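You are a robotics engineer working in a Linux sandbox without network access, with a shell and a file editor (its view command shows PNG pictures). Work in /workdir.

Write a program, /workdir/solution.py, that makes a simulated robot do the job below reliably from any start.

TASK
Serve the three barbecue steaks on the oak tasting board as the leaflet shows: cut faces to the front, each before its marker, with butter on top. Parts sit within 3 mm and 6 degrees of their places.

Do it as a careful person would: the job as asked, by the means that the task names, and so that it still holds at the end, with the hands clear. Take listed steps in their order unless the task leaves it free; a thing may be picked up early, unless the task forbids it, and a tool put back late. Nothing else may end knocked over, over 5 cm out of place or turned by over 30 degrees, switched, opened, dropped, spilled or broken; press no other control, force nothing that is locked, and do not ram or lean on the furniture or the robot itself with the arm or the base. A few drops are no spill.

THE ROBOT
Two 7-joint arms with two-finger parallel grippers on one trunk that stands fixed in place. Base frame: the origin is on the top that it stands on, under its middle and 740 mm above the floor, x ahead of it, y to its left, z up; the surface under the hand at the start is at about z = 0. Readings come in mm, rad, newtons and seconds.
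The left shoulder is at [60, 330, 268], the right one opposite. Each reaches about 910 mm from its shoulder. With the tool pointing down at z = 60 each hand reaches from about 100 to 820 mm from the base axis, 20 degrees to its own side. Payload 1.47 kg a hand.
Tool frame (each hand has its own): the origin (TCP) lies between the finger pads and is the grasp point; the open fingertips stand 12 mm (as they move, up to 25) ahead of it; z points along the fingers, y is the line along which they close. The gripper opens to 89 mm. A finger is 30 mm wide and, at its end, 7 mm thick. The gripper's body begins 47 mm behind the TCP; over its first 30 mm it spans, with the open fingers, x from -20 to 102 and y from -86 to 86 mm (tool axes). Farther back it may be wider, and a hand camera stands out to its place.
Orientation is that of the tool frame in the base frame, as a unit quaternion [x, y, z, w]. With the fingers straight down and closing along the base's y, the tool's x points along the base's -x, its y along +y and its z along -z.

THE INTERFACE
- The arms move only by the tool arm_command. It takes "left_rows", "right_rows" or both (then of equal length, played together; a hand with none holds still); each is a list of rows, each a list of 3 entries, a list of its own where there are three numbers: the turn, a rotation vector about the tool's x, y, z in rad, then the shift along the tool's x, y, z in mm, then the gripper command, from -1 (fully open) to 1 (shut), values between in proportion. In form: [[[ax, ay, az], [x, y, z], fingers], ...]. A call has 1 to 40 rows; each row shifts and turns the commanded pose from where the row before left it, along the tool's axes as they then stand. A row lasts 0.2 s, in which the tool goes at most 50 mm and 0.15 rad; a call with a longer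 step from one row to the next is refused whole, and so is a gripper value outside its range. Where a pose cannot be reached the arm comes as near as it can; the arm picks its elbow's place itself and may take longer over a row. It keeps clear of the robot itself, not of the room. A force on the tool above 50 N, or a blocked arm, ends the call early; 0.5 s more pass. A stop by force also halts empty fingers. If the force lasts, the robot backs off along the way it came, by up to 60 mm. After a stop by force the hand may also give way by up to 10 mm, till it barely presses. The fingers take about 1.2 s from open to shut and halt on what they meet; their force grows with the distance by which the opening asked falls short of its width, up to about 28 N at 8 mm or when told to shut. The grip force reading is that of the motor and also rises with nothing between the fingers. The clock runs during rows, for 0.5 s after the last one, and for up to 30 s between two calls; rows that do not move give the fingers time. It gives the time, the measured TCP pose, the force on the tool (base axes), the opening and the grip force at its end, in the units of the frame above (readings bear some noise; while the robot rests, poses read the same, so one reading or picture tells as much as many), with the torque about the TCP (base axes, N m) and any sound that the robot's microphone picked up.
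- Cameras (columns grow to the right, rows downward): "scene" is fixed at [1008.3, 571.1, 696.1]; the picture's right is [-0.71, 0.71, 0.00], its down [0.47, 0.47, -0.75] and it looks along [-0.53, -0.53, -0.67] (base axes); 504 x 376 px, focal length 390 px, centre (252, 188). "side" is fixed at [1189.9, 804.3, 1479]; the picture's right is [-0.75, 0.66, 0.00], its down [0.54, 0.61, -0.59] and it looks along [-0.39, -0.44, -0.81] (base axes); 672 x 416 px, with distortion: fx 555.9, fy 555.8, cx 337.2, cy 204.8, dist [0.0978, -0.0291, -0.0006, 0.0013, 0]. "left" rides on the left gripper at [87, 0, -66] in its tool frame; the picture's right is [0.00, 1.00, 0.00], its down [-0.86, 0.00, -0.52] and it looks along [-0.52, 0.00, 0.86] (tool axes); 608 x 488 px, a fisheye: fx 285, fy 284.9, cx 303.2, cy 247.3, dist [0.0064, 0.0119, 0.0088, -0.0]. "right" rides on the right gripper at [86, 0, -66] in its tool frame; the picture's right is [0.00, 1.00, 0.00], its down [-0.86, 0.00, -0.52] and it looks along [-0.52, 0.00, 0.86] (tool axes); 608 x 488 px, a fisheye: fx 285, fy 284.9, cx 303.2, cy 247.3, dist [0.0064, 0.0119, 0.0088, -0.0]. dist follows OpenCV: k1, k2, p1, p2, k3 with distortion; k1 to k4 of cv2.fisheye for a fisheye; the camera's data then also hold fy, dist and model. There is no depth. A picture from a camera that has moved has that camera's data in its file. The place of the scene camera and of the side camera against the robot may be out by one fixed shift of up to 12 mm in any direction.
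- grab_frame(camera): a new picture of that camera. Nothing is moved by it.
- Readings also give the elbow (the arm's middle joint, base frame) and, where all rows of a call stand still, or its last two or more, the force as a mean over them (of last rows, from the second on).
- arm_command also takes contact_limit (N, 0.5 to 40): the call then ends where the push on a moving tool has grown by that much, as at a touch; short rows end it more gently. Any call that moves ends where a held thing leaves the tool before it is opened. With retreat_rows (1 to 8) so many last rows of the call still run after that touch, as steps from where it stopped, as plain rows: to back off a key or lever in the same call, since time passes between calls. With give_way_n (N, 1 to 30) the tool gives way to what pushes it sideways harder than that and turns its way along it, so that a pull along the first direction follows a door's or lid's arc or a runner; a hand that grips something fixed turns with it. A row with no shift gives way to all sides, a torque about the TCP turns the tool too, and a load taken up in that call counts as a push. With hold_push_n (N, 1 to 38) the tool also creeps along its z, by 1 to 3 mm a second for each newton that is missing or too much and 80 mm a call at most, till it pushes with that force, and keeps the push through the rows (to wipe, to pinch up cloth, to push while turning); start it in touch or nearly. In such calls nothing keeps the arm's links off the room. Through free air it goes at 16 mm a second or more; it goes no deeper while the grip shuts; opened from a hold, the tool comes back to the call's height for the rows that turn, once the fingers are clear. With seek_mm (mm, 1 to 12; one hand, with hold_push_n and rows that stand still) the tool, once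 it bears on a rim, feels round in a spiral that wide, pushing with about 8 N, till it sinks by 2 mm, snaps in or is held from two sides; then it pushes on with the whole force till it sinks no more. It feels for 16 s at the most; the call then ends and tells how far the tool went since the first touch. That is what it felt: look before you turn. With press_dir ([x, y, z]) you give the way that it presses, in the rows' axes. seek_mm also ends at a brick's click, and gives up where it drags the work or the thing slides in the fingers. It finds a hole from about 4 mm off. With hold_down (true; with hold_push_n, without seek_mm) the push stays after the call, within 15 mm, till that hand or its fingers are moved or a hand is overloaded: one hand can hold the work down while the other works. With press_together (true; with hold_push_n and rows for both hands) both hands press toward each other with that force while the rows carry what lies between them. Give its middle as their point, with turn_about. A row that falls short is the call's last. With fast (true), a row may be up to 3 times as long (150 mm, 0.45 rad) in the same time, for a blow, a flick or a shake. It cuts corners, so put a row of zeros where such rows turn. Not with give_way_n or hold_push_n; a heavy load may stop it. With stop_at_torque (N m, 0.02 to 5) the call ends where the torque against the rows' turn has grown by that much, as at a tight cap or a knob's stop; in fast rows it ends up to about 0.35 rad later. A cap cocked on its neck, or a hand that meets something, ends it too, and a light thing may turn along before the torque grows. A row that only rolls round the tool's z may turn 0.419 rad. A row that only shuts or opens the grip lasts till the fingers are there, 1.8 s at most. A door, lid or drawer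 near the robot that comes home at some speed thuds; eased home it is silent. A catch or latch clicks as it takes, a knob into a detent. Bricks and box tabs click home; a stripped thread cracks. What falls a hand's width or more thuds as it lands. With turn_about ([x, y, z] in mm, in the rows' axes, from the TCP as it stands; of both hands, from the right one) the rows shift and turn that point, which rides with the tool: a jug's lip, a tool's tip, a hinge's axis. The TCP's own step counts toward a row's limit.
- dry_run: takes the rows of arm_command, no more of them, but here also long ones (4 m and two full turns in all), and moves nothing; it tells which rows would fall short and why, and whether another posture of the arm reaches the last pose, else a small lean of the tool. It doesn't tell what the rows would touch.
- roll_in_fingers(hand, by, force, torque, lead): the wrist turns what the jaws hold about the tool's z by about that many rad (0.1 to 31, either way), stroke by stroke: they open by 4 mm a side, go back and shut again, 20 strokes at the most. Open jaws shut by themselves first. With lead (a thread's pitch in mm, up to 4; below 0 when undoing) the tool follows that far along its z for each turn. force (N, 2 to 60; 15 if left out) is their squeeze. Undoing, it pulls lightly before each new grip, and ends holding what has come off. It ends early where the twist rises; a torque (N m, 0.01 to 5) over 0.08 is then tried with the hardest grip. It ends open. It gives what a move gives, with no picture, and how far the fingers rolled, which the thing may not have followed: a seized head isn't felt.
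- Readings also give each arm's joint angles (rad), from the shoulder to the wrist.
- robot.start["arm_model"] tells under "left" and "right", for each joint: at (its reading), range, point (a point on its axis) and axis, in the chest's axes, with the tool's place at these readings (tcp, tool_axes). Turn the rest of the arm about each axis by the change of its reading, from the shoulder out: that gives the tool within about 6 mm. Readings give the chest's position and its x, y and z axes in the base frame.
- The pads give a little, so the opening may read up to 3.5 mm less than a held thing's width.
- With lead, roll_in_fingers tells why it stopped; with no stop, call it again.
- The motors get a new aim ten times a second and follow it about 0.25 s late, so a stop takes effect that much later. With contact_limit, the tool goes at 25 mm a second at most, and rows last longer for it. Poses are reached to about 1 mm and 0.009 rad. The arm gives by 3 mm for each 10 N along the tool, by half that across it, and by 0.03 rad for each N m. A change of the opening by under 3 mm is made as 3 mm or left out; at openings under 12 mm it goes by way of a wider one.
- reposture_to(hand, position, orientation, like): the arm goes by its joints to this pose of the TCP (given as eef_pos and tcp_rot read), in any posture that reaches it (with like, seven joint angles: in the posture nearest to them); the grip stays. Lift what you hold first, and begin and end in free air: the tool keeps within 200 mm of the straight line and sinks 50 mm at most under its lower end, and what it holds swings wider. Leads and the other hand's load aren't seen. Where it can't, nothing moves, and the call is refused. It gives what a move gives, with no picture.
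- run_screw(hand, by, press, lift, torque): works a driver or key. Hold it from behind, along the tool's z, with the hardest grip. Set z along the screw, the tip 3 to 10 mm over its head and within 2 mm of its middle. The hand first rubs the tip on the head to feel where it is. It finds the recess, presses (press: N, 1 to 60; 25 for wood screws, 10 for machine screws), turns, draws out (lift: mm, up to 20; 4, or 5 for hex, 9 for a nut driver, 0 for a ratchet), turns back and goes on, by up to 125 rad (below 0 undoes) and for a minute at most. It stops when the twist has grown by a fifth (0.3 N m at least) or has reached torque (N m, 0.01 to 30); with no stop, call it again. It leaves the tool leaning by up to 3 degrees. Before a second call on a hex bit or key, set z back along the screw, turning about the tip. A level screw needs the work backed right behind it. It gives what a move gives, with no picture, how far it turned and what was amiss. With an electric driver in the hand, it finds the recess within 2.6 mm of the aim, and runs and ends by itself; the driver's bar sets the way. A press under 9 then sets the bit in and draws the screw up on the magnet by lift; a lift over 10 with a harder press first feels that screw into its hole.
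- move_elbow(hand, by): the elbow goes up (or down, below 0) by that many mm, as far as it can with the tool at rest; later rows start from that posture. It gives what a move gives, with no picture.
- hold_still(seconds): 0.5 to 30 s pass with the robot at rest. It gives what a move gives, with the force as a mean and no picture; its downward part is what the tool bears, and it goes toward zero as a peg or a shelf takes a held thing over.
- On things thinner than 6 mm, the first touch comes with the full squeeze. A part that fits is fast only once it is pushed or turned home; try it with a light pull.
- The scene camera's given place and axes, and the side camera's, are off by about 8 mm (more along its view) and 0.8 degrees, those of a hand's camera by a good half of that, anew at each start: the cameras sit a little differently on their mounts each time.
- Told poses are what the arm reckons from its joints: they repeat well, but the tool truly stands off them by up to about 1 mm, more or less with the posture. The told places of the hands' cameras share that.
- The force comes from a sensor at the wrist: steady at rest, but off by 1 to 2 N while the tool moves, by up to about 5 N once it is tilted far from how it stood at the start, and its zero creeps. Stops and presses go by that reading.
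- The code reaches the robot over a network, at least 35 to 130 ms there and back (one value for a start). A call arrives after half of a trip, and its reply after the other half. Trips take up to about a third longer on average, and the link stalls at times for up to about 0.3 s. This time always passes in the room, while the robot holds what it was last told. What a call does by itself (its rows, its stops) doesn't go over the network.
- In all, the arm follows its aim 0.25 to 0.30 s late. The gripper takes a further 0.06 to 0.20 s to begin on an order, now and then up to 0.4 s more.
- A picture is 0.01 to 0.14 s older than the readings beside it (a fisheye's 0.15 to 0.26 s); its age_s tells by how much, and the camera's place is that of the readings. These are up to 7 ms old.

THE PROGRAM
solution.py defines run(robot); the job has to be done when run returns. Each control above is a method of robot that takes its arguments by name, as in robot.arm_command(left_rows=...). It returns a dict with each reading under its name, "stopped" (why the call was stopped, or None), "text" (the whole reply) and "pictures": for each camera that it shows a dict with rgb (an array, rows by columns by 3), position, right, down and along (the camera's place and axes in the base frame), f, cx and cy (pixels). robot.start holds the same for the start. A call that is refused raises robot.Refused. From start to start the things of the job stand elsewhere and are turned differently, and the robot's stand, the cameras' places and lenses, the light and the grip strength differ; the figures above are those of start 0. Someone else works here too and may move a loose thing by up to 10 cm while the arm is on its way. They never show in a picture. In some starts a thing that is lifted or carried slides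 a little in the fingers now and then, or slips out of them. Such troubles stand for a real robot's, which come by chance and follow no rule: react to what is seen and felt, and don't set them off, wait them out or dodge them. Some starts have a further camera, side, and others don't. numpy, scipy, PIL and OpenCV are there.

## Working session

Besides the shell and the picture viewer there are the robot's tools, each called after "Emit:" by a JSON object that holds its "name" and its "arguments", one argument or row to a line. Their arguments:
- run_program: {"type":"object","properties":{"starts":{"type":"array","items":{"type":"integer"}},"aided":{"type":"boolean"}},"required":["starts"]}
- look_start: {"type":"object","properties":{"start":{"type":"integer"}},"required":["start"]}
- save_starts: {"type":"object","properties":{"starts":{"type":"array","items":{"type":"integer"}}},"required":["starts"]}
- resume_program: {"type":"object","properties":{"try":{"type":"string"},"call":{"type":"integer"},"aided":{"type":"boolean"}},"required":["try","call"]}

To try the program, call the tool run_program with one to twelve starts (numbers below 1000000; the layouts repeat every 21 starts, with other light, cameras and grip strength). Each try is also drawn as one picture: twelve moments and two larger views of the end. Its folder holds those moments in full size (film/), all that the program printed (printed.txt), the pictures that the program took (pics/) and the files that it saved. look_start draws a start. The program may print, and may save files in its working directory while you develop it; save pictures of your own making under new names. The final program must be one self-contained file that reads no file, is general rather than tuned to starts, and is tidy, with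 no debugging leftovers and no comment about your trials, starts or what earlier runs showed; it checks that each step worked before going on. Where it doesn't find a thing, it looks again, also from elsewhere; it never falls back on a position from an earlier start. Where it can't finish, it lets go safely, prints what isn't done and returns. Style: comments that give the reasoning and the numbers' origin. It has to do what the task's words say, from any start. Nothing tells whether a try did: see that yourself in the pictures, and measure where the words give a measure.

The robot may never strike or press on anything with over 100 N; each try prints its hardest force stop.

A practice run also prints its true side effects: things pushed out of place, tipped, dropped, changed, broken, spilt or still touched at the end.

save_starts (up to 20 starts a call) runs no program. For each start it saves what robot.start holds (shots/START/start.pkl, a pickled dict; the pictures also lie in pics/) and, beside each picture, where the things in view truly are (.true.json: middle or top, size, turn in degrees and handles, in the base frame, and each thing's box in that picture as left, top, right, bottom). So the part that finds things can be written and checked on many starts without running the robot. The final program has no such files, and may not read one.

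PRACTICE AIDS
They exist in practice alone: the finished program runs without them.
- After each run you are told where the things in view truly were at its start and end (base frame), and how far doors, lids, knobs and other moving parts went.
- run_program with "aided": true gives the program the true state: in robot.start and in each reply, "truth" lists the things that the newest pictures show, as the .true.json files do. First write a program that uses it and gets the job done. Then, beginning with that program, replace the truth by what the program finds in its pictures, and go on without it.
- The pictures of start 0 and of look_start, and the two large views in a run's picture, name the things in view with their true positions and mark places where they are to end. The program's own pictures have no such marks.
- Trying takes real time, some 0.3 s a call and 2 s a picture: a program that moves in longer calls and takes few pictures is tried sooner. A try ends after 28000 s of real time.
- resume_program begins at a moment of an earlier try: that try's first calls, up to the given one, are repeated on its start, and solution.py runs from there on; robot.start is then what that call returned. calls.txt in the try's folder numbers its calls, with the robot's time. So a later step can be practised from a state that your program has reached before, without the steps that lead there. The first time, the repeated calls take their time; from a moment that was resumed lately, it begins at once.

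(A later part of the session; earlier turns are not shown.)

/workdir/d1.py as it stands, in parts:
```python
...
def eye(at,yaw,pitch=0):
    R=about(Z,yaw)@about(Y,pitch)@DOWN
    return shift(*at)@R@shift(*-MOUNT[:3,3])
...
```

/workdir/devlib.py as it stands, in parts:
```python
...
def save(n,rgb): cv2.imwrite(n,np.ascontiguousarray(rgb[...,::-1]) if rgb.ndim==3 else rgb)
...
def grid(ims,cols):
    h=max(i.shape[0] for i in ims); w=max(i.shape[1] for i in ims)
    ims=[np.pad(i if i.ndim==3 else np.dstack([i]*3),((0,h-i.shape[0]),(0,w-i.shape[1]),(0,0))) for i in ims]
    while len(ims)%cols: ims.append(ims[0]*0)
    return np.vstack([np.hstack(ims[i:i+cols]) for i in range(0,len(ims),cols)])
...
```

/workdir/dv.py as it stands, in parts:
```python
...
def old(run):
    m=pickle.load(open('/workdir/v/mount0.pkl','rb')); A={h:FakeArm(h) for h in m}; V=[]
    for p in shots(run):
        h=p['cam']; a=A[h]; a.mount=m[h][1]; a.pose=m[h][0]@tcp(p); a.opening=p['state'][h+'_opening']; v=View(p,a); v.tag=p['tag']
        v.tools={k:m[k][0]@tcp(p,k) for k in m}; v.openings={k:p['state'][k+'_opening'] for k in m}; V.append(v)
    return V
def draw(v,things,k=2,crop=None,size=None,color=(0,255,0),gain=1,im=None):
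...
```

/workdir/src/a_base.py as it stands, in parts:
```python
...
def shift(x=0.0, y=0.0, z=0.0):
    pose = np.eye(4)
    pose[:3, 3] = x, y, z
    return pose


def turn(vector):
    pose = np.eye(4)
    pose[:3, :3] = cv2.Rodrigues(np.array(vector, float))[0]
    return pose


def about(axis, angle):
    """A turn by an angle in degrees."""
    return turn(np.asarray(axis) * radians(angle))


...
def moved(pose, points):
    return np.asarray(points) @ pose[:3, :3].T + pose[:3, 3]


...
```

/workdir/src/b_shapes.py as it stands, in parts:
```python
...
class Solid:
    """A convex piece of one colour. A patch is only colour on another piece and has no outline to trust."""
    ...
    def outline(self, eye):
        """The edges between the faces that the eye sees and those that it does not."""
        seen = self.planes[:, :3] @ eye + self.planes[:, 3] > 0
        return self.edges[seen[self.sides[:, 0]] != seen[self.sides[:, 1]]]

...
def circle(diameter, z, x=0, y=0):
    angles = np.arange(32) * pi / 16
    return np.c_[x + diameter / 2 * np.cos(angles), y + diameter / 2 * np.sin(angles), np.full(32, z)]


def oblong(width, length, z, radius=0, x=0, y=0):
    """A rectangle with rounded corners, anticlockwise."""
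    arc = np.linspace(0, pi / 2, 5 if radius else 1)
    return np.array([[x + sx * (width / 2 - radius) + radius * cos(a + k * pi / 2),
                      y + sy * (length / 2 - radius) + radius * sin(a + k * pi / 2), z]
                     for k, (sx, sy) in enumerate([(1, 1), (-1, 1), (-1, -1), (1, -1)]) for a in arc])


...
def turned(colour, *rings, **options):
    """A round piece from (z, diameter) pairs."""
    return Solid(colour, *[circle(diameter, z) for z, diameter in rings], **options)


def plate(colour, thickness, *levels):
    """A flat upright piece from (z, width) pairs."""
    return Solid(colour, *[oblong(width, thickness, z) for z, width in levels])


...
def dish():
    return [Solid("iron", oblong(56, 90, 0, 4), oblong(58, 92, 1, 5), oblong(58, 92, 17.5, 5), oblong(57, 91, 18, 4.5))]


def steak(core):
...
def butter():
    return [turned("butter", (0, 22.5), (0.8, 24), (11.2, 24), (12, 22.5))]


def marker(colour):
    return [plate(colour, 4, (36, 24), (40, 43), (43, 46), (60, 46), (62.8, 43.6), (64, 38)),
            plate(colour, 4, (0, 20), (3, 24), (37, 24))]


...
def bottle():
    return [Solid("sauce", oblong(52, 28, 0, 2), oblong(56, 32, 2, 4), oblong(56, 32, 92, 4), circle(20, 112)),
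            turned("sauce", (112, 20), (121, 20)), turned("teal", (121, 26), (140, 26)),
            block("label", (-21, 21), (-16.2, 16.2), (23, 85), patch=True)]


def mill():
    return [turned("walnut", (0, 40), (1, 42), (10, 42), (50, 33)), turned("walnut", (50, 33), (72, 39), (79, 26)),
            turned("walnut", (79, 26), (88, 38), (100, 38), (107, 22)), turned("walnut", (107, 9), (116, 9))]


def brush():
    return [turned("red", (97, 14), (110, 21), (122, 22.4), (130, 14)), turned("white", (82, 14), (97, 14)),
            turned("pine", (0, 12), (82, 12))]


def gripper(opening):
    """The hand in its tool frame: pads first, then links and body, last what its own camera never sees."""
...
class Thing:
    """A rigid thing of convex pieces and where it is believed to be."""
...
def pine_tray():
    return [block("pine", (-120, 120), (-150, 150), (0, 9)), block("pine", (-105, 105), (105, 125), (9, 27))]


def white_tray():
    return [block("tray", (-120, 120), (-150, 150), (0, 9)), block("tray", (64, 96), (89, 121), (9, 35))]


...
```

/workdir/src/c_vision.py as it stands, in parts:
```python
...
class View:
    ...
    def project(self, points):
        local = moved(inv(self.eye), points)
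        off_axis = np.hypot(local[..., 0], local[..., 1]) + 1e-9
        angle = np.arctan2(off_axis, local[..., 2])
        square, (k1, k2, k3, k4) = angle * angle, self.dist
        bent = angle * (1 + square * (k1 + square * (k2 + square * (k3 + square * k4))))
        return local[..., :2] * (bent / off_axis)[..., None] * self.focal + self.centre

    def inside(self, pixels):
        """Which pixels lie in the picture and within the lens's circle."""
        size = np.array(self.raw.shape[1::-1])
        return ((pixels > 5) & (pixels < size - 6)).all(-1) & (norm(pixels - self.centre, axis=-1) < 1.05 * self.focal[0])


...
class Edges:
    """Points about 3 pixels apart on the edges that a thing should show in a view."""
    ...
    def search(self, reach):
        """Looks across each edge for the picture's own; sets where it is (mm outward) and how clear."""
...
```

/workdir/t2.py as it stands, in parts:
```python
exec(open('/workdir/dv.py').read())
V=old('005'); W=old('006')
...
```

View /workdir/v/c2_shape1.png

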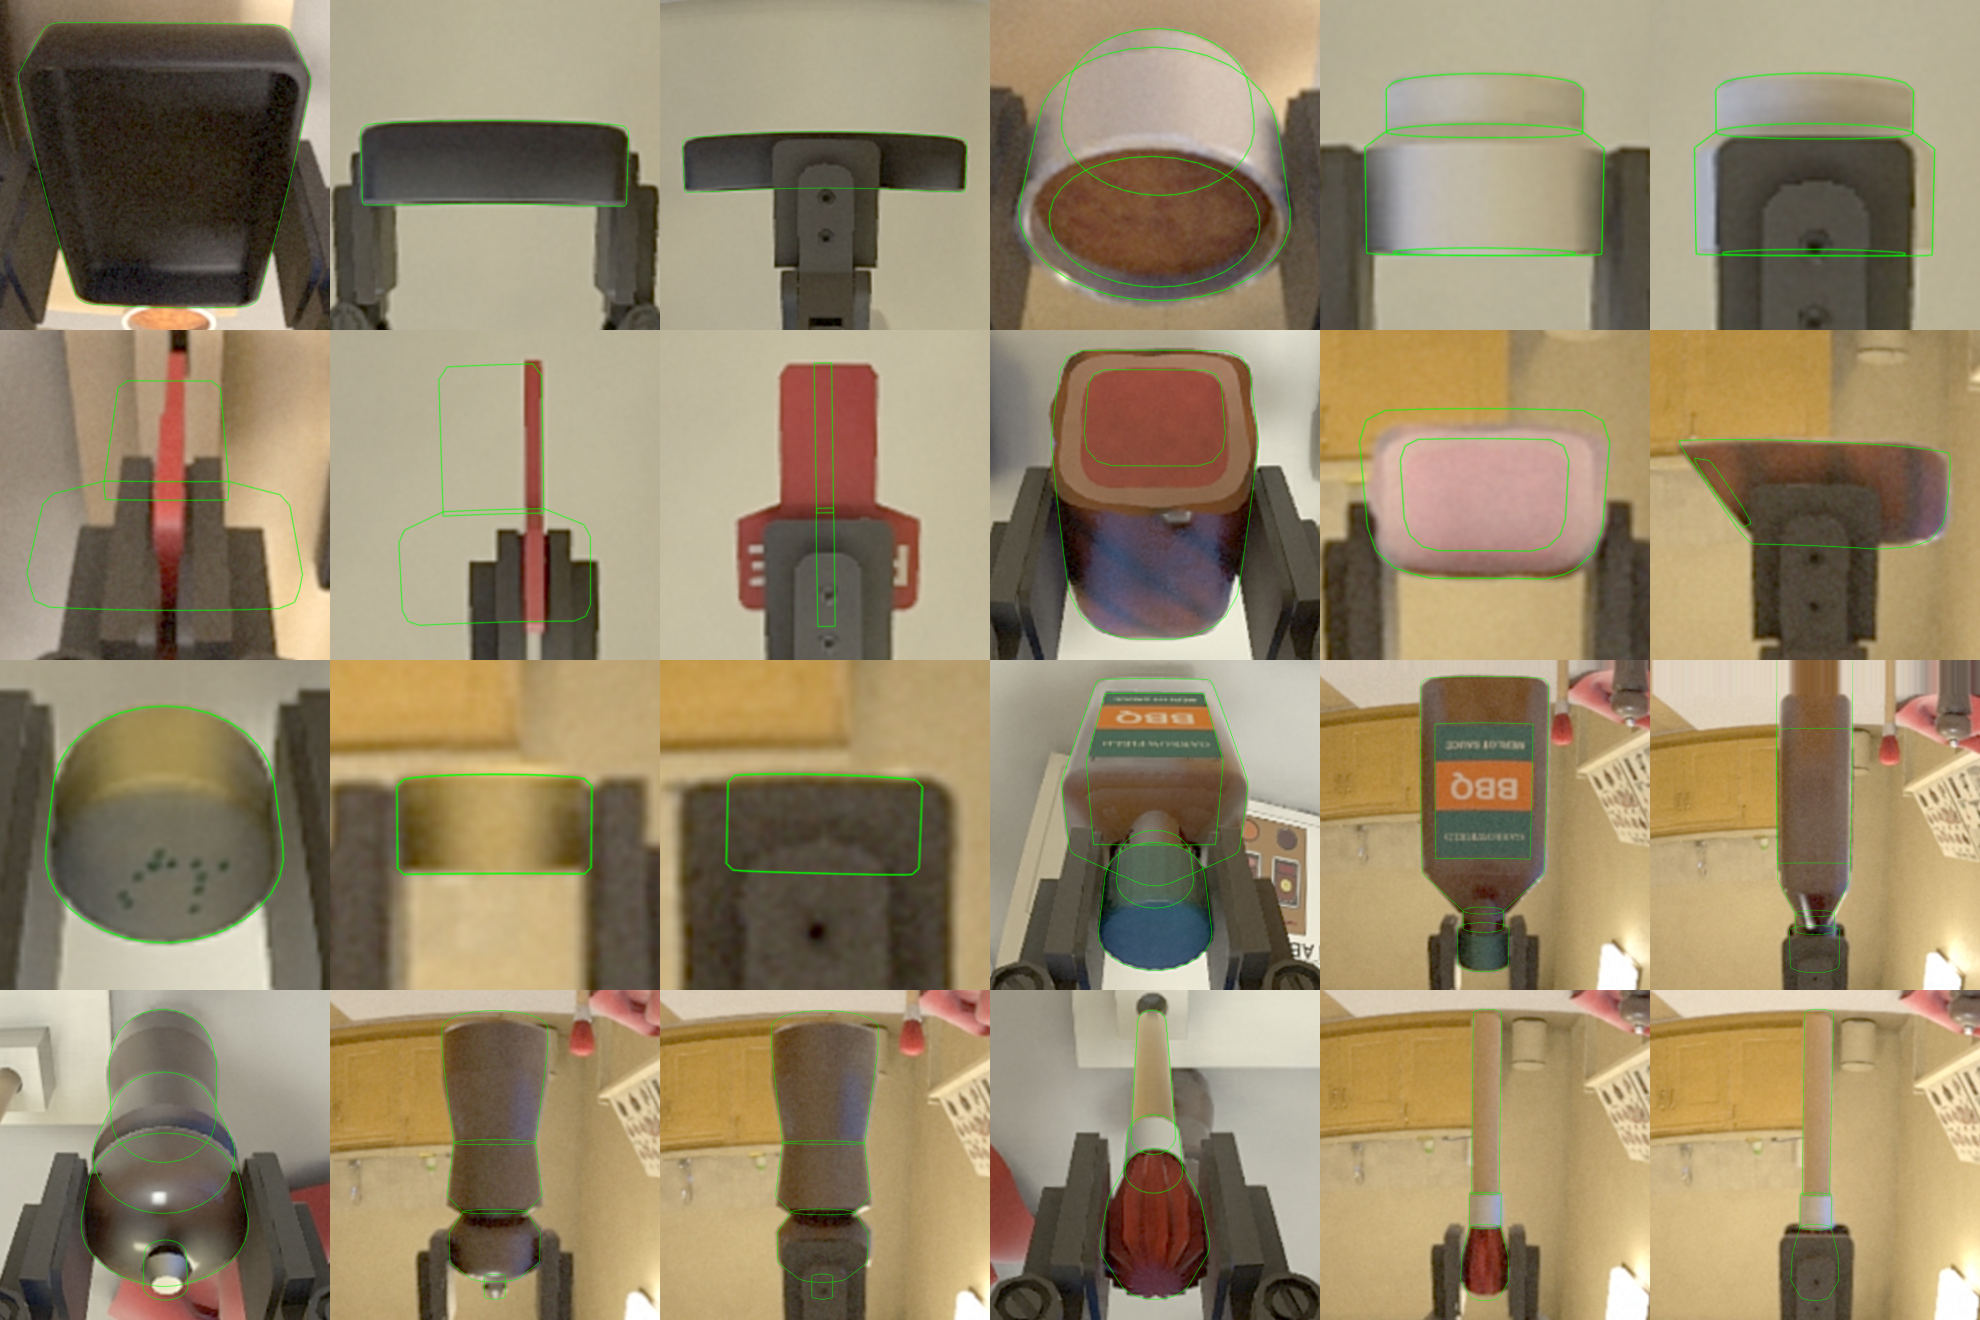

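```bash
cd /workdir && cat > shapefit.py <<'EOF'
exec(open('/workdir/dv.py').read())
import copy
_init=Solid.__init__
def _i(self,colour,*o,patch=False):
    self.raw=np.vstack(o).astype(float); self.colour=colour; self.patch=patch
    if not LAZY[0]: _init(self,colour,*o,patch=patch)
LAZY=[False]; Solid.__init__=_i
def shapefit(f,P,inst,iters=(4,3,2,2,2),sig=2):
    """inst: list of dict(pose,views,others,slack,frame,vs(view slack list))"""
    names=list(P); th0=np.array([P[n] for n in names],float); th=th0.copy()
    for I in inst: I['x']=np.zeros(6); I['d']=np.zeros((len(I['views']),3)); I.setdefault('frame',I['pose'])
    pose=lambda I,x: I['frame']@shift(*x[:3])@turn(x[3:])@inv(I['frame'])@I['pose']
    for reach in iters:
        S=f(**dict(zip(names,th))); off=np.cumsum([0]+[len(s.raw) for s in S]); allp=np.vstack([s.raw for s in S]); obs=[]
        for I in inst:
            for k,v in enumerate(I['views']):
                T=shift(*I['d'][k])@pose(I,I['x']); t=Thing('t',S,T); e=Edges(t,v,I['others'][k])
                if len(e.points)<5: continue
                e.search(reach); le=moved(inv(T),v.eye[:3,3]); idx=[]
                for j,s in enumerate(S):
                    if s.patch: continue
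                    L=s.outline(le); idx.append(off[j]+norm(L[:,:,None]-s.raw,axis=3).argmin(2))
                idx=np.vstack(idx); a,b=allp[idx[:,0]],allp[idx[:,1]]; p=moved(inv(T),e.points)
                u=np.clip(((p[:,None]-a)*(b-a)).sum(2)/((b-a)**2).sum(1),0,1); j=norm(a+u[...,None]*(b-a)-p[:,None],axis=2).argmin(1)
                obs.append((I,k,idx[j],u[np.arange(len(j)),j][:,None],e))
        def unpack(z):
            o=len(th)
            for I in inst: I['x']=z[o:o+6]; o+=6; n=3*len(I['views']); I['d']=z[o:o+n].reshape(-1,3); o+=n
        def res(z):
            unpack(z); LAZY[0]=True; A=np.vstack([s.raw for s in f(**dict(zip(names,z[:len(th)])))]); LAZY[0]=False; R=[]
            for I,k,ij,u,e in obs:
                p=moved(shift(*I['d'][k])@pose(I,I['x']),A[ij[:,0]]*(1-u)+A[ij[:,1]]*u)
                r=(((p-e.points)*e.normals).sum(1)-e.found)*e.scale; c=reach/4
                R.append(np.sign(r)*c*np.sqrt(np.log1p((r/c)**2))*np.sqrt(e.weight))
            R.append((z[:len(th)]-th0)/sig)
            for I in inst: R+=[I['x']/np.r_[I['slack'][:3],np.radians(I['slack'][3:])],(I['d']/np.array(I['vs'])[:,None]).ravel()]
            return np.concatenate(R)
        z=np.r_[th,np.concatenate([np.r_[I['x'],I['d'].ravel()] for I in inst])]
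        r=least_squares(res,z,x_scale='jac',max_nfev=8); z=r.x; unpack(z); th=z[:len(th)]
    sd=np.sqrt(np.diag(inv(r.jac.T@r.jac)))[:len(th)]*.6
    print({n:f'{a:.2f}±{b:.1f}' for n,a,b in zip(names,th,sd)}); S=f(**dict(zip(names,th)))
    print(' mad',np.round([np.median(abs(e.found*e.scale)) for *_,e in obs],2)); print(' x',[np.r_[I['x'][:3],np.degrees(I['x'][3:])].round(1).tolist() for I in inst])
    return [(I['views'][k],Thing('t',S,shift(*I['d'][k])@pose(I,I['x']))) for I,k,*_ in obs]
V=old('005'); W=old('006')
ORDER='dish dip marker steak butter bottle mill brush'.split()
def held(n,rel):
    k=ORDER.index(n); pre,h,a,b=W[4*k:4*k+4]; side=h.arm.side; vs=[]
    for v in (h,a,b):
        u=copy.copy(v); M=inv(v.tools[side]); u.tool=M@v.tool; u.hand=copy.copy(v.hand); u.hand.pose=u.tool; vs.append(u)
    g=Thing('hand',gripper(h.openings[side]),np.eye(4))
    return dict(pose=rel,views=vs,others=[[],[g],[g]],slack=(3,.3,2,.5,2,1),frame=np.eye(4),vs=[.1,.7,.7])
def ontable(T,others,S,maxd=300,slack=(2,2,.3,.2,.2,3)):
    vs=[v for v in V[:32]+W[::4] if norm(v.eye[:3,3]-T[:3,3])<maxd and v.inside(v.project(T[:3,3]))]
    t=Thing('t',S,T); fit(t,vs,others,(3,3,.5,.3,.3,4))
    return dict(pose=t.pose,views=vs,others=[others]*len(vs),slack=slack,vs=[.3]*len(vs))
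def at(x,y,z,yaw=90): return shift(x,y,z)@about(Z,yaw)
def rel(z,yaw=270,x=0): return shift(x)@about(Z,yaw)@about(X,180)@shift(z=-z)
SC=[Thing('d',dish(),at(512,-320,9)),Thing('d',dish(),at(512,-240,9)),Thing('pt',pine_tray(),at(530,-320,0)),Thing('wt',white_tray(),at(530,320,0))]
EOF
cat > t3.py <<'EOF'
exec(open('/workdir/shapefit.py').read())
ims=[]
def show(o,n=5):
    o=o[:3]+sorted(o[3:],key=lambda p:norm(p[0].eye[:3,3]-p[1].centre))[:n-2]
    for v,t in (o+o)[:6]: ims.append(draw(v,[t],5,t,320,gain=1.6))
f=lambda w,l,h,r,c,ch,t:[Solid('iron',oblong(w-2*c,l-2*c,0,r-c*.5),oblong(w-.6*c,l-.6*c,.3*ch,r),oblong(w,l,ch,r),oblong(w,l,h-t,r),oblong(w-2*t,l-2*t,h,r-t))]
show(shapefit(f,dict(w=58,l=92,h=18,r=5,c=2,ch=2,t=.5),[held('dish',rel(25.5,x=-1.5)),ontable(at(512,-240,9),SC[:1]+SC[2:],dish()),ontable(at(512,-320,9),SC[1:],dish())]))
f=lambda D,d,z1,z2,h,c:[turned('white',(z1,d),(z2,D),(h,D)),turned('white',(0,d-2*c),(c,d),(z1,d))]
show(shapefit(f,dict(D=44,d=36,z1=9,z2=12,h=32,c=1),[held('dip',rel(37,x=-1.5))]+[ontable(at(*p,9),SC,dip('white','chili')) for p in((610,-346),(658,-419),(625,-240))]))
f=lambda t,W,w,z1,z2,h,r,c:[plate('red',t,(z1,w),(z2,W-3),(z2+3,W),(h-r,W),(h-.3*r,W-.6*r),(h,W-2*r)),plate('red',t,(0,w-2*c),(3,w),(z1+1,w))]
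show(shapefit(f,dict(t=4,W=46,w=24,z1=36,z2=40,h=64,r=4,c=2),[held('marker',rel(65,0))]+[ontable(at(415,y,11),SC,marker('red')) for y in(-240,-320)]))
def f(w,h,l,sl,rb,rt,y1,y2,w2,h2,y3,w3,h3,w4,h4):
    def section(y, width, top, slant=0):
        half = [(width/2-rb,0),(width/2-.3*rb,.3*rb),(width/2,rb),(width/2,top-rt),(width/2-.134*rt,top-rt/2),(width/2-rt/2,top-.134*rt),(width/2-rt,top)]
        return np.array([[side * x, y + slant * z, z] for x, z in half for side in (1, -1)])
    return [Solid('crust',section(-l/2,w,h,sl/h),section(y1,w,h),section(y2,w2,h2),section(y3,w3,h3),section(l/2,w4,h4))]
show(shapefit(f,dict(w=44,h=29,l=73,sl=20,rb=5,rt=9,y1=18,y2=27,w2=40,h2=28,y3=33,w3=30,h3=26,w4=20,h4=22),[held('steak',rel(37.5,90,-2))]+[ontable(at(550,y,9),SC,steak('rare')) for y in(240,320,400)]))
f=lambda d,h,c:[turned('butter',(0,d-2*c),(c,d),(h-c,d),(h,d-2*c))]
show(shapefit(f,dict(d=24,h=12,c=.8),[held('butter',rel(25.5))]+[ontable(at(*p,9),SC,butter()) for p in((483,254),(661,227))]))
save('v/c2_shape2.png',grid(ims,6)); ims=[]
f=lambda w,t,r,c,z1,z2,n,z3,D,h:[Solid("sauce", oblong(w-2*c,t-2*c,0,r-c/2),oblong(w,t,c,r),oblong(w,t,z1,r),circle(n,z2)),turned("sauce",(z2,n),(z3,n)),turned("teal",(z3,D),(h,D))]
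show(shapefit(f,dict(w=56,t=32,r=5,c=2,z1=92,z2=112,n=20,z3=121,D=26,h=140),[held('bottle',rel(137)),ontable(at(346,173.5,0,101),SC,bottle(),380)]))
f=lambda d0,c,z0,d1,z1,d2,z2,d3,z3,D,z4,z5,d6,z6,k,h:[turned("walnut",(0,d0-2*c),(c,d0),(z0,d0),(z1,d1)),turned("walnut",(z1,d1),(z2,d2),(z3,d3)),turned("walnut",(z3,d3),(z4,D),(z5,D),(z6,d6)),turned("walnut",(z6,k),(h,k))]
show(shapefit(f,dict(d0=42,c=1,z0=10,d1=33,z1=50,d2=39,z2=72,d3=26,z3=79,D=38,z4=88,z5=100,d6=22,z6=107,k=9,h=116),[held('mill',rel(108)),ontable(at(357,387.4,0),SC,mill(),380)]))
f=lambda d,z1,D,z2,z3,d3,z4,d4,h,d5,c:[turned("red",(z2,D),(z3,d3),(z4,d4),(h,d5)),turned("white",(z1,D),(z2,D)),turned("pine",(0,d-2*c),(c,d),(z1,d))]
show(shapefit(f,dict(d=12,z1=82,D=14,z2=97,z3=110,d3=21,z4=122,d4=22.4,h=130,d5=14,c=1),[held('brush',rel(121)),ontable(at(425,400,11),SC,brush(),380)]))
save('v/c2_shape3.png',grid(ims,6))
EOF
time python3 t3.py
```

```text
{'w': '57.64±0.1', 'l': '91.46±0.1', 'h': '17.89±0.1', 'r': '5.81±0.1', 'c': '2.63±0.2', 'ch': '3.86±0.2', 't': '0.53±0.1'}
 mad [0.14 0.07 0.08 0.12 0.1  0.17 0.34 0.1  0.1  0.12 0.3  0.43 0.12 0.22 0.21 0.19 0.13 0.1  0.24 0.17 0.08 0.2  0.1  0.1  0.07 0.13 0.15 0.13]
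 x [[1.1, 0.2, -0.7, -0.3, -0.2, 0.0], [0.5, 0.2, 0.2, -0.5, 0.2, 0.0], [0.1, -0.2, 0.2, -0.0, 0.2, -0.1]]
{'D': '43.41±0.1', 'd': '35.89±0.2', 'z1': '9.63±0.4', 'z2': '12.56±0.2', 'h': '32.17±0.1', 'c': '2.17±0.2'}
 mad [0.39 0.13 0.63 0.44 0.62 0.48 0.37 0.31 0.36 0.26 0.57 0.39 0.43 0.34 0.73 0.68 0.79 1.14 0.89 0.75 0.56]
 x [[0.3, 0.2, -0.2, -0.1, 2.1, 0.0], [0.0, 0.3, 0.2, 0.0, 0.0, 0.7], [0.0, 0.1, 0.0, 0.0, -0.0, 0.2], [0.1, 0.4, -0.1, -0.1, 0.0, 2.3]]
{'t': '3.81±0.0', 'W': '45.51±0.1', 'w': '23.54±0.1', 'z1': '36.57±0.2', 'z2': '39.63±0.2', 'h': '63.98±0.1', 'r': '3.18±0.1', 'c': '1.94±0.5'}
 mad [0.24 0.06 0.23 0.11 0.21 0.19 0.1  0.15 0.22 0.13 0.15 0.18 0.28 0.19 0.1  0.09 0.2  0.19 0.14 0.24 0.3 ]
 x [[0.7, 0.1, 0.4, -0.0, 0.3, 0.4], [-0.1, -0.1, 0.2, -0.3, -0.1, -0.0], [0.1, 0.1, 0.0, 0.1, -0.0, 0.4]]
{'w': '43.57±0.1', 'h': '27.87±0.1', 'l': '72.19±0.1', 'sl': '20.60±0.2', 'rb': '6.34±0.1', 'rt': '6.02±0.2', 'y1': '14.70±0.3', 'y2': '28.78±0.2', 'w2': '37.35±0.2', 'h2': '27.44±0.1', 'y3': '34.42±0.1', 'w3': '26.97±0.3', 'h3': '25.71±0.1', 'w4': '19.09±0.6', 'h4': '22.83±0.2'}
 mad [0.85 0.46 0.36 0.18 0.23 0.35 0.37 0.37 0.37 0.3  0.4  0.57 0.34 0.36 0.23 0.35 0.25 0.34 0.33 0.33 0.2  0.57 0.29 0.36 0.4  0.28 0.35 0.37 0.37 0.27]
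 x [[1.3, -0.1, -1.7, -0.1, -0.5, -0.4], [-0.0, -0.6, -0.2, -0.1, -0.0, -0.0], [-0.1, -0.6, -0.1, -0.1, -0.0, 0.1], [-0.4, -0.4, 0.1, -0.1, -0.0, -0.2]]
{'d': '23.48±0.1', 'h': '12.07±0.2', 'c': '-0.00±0.1'}
 mad [0.18 0.19 0.15 0.31 0.26 0.12 0.24 0.31 0.54 0.25 0.13 0.88 0.31 0.59 0.22 0.62 0.24 0.81 0.46 0.58]
 x [[-1.0, 0.1, 0.5, -0.2, 0.8, -0.0], [0.0, 0.0, -0.0, -0.0, 0.0, -0.2], [-0.3, 0.2, 0.3, -0.0, 0.0, -0.3]]
{'w': '55.30±0.1', 't': '31.10±0.1', 'r': '9.18±0.2', 'c': '4.68±0.2', 'z1': '90.37±0.2', 'z2': '113.56±0.3', 'n': '20.11±0.2', 'z3': '120.61±0.2', 'D': '25.53±0.1', 'h': '137.80±0.2'}
 mad [0.34 0.22 0.28 0.65 0.52 0.4  0.31 0.52 0.56 0.39 0.19 0.87 0.32 0.28 0.37 0.43 0.41]
 x [[0.7, 0.2, 2.8, 0.1, -0.0, -0.0], [0.4, -2.1, 0.1, -0.7, -0.2, -4.0]]
{'d0': '41.83±0.1', 'c': '3.09±0.3', 'z0': '16.45±0.6', 'd1': '32.84±0.1', 'z1': '49.02±0.4', 'd2': '39.79±0.1', 'z2': '74.01±0.3', 'd3': '26.21±0.7', 'z3': '76.93±0.4', 'D': '39.12±0.1', 'z4': '84.04±0.3', 'z5': '98.35±0.2', 'd6': '22.79±0.9', 'z6': '105.56±0.4', 'k': '7.07±0.3', 'h': '113.31±0.2'}
 mad [0.3  0.36 0.41 0.31 0.14 0.19 0.23 0.3  0.27 0.47 0.17 0.16 0.23 0.45 0.4 ]
 x [[0.6, 0.2, 0.9, 0.3, 0.0, 0.2], [-0.4, -0.2, 0.2, -0.1, 0.4, 0.1]]
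{'d': '11.81±0.1', 'z1': '82.61±0.2', 'D': '14.73±0.1', 'z2': '96.27±0.2', 'z3': '113.65±0.6', 'd3': '21.99±0.2', 'z4': '124.83±0.3', 'd4': '22.24±0.2', 'h': '128.10±0.3', 'd5': '16.75±0.6', 'c': '2.26±0.5'}
 mad [0.42 0.34 0.28 0.14 0.19 0.63 0.36 0.28 0.28 0.25 0.23 0.17 0.43]
 x [[0.2, 0.1, 1.9, 0.1, -0.0, 0.0], [0.1, -0.1, 0.1, -0.1, -0.1, 0.6]]
real	0m58.571s
user	1m26.497s
sys	0m0.384s
```

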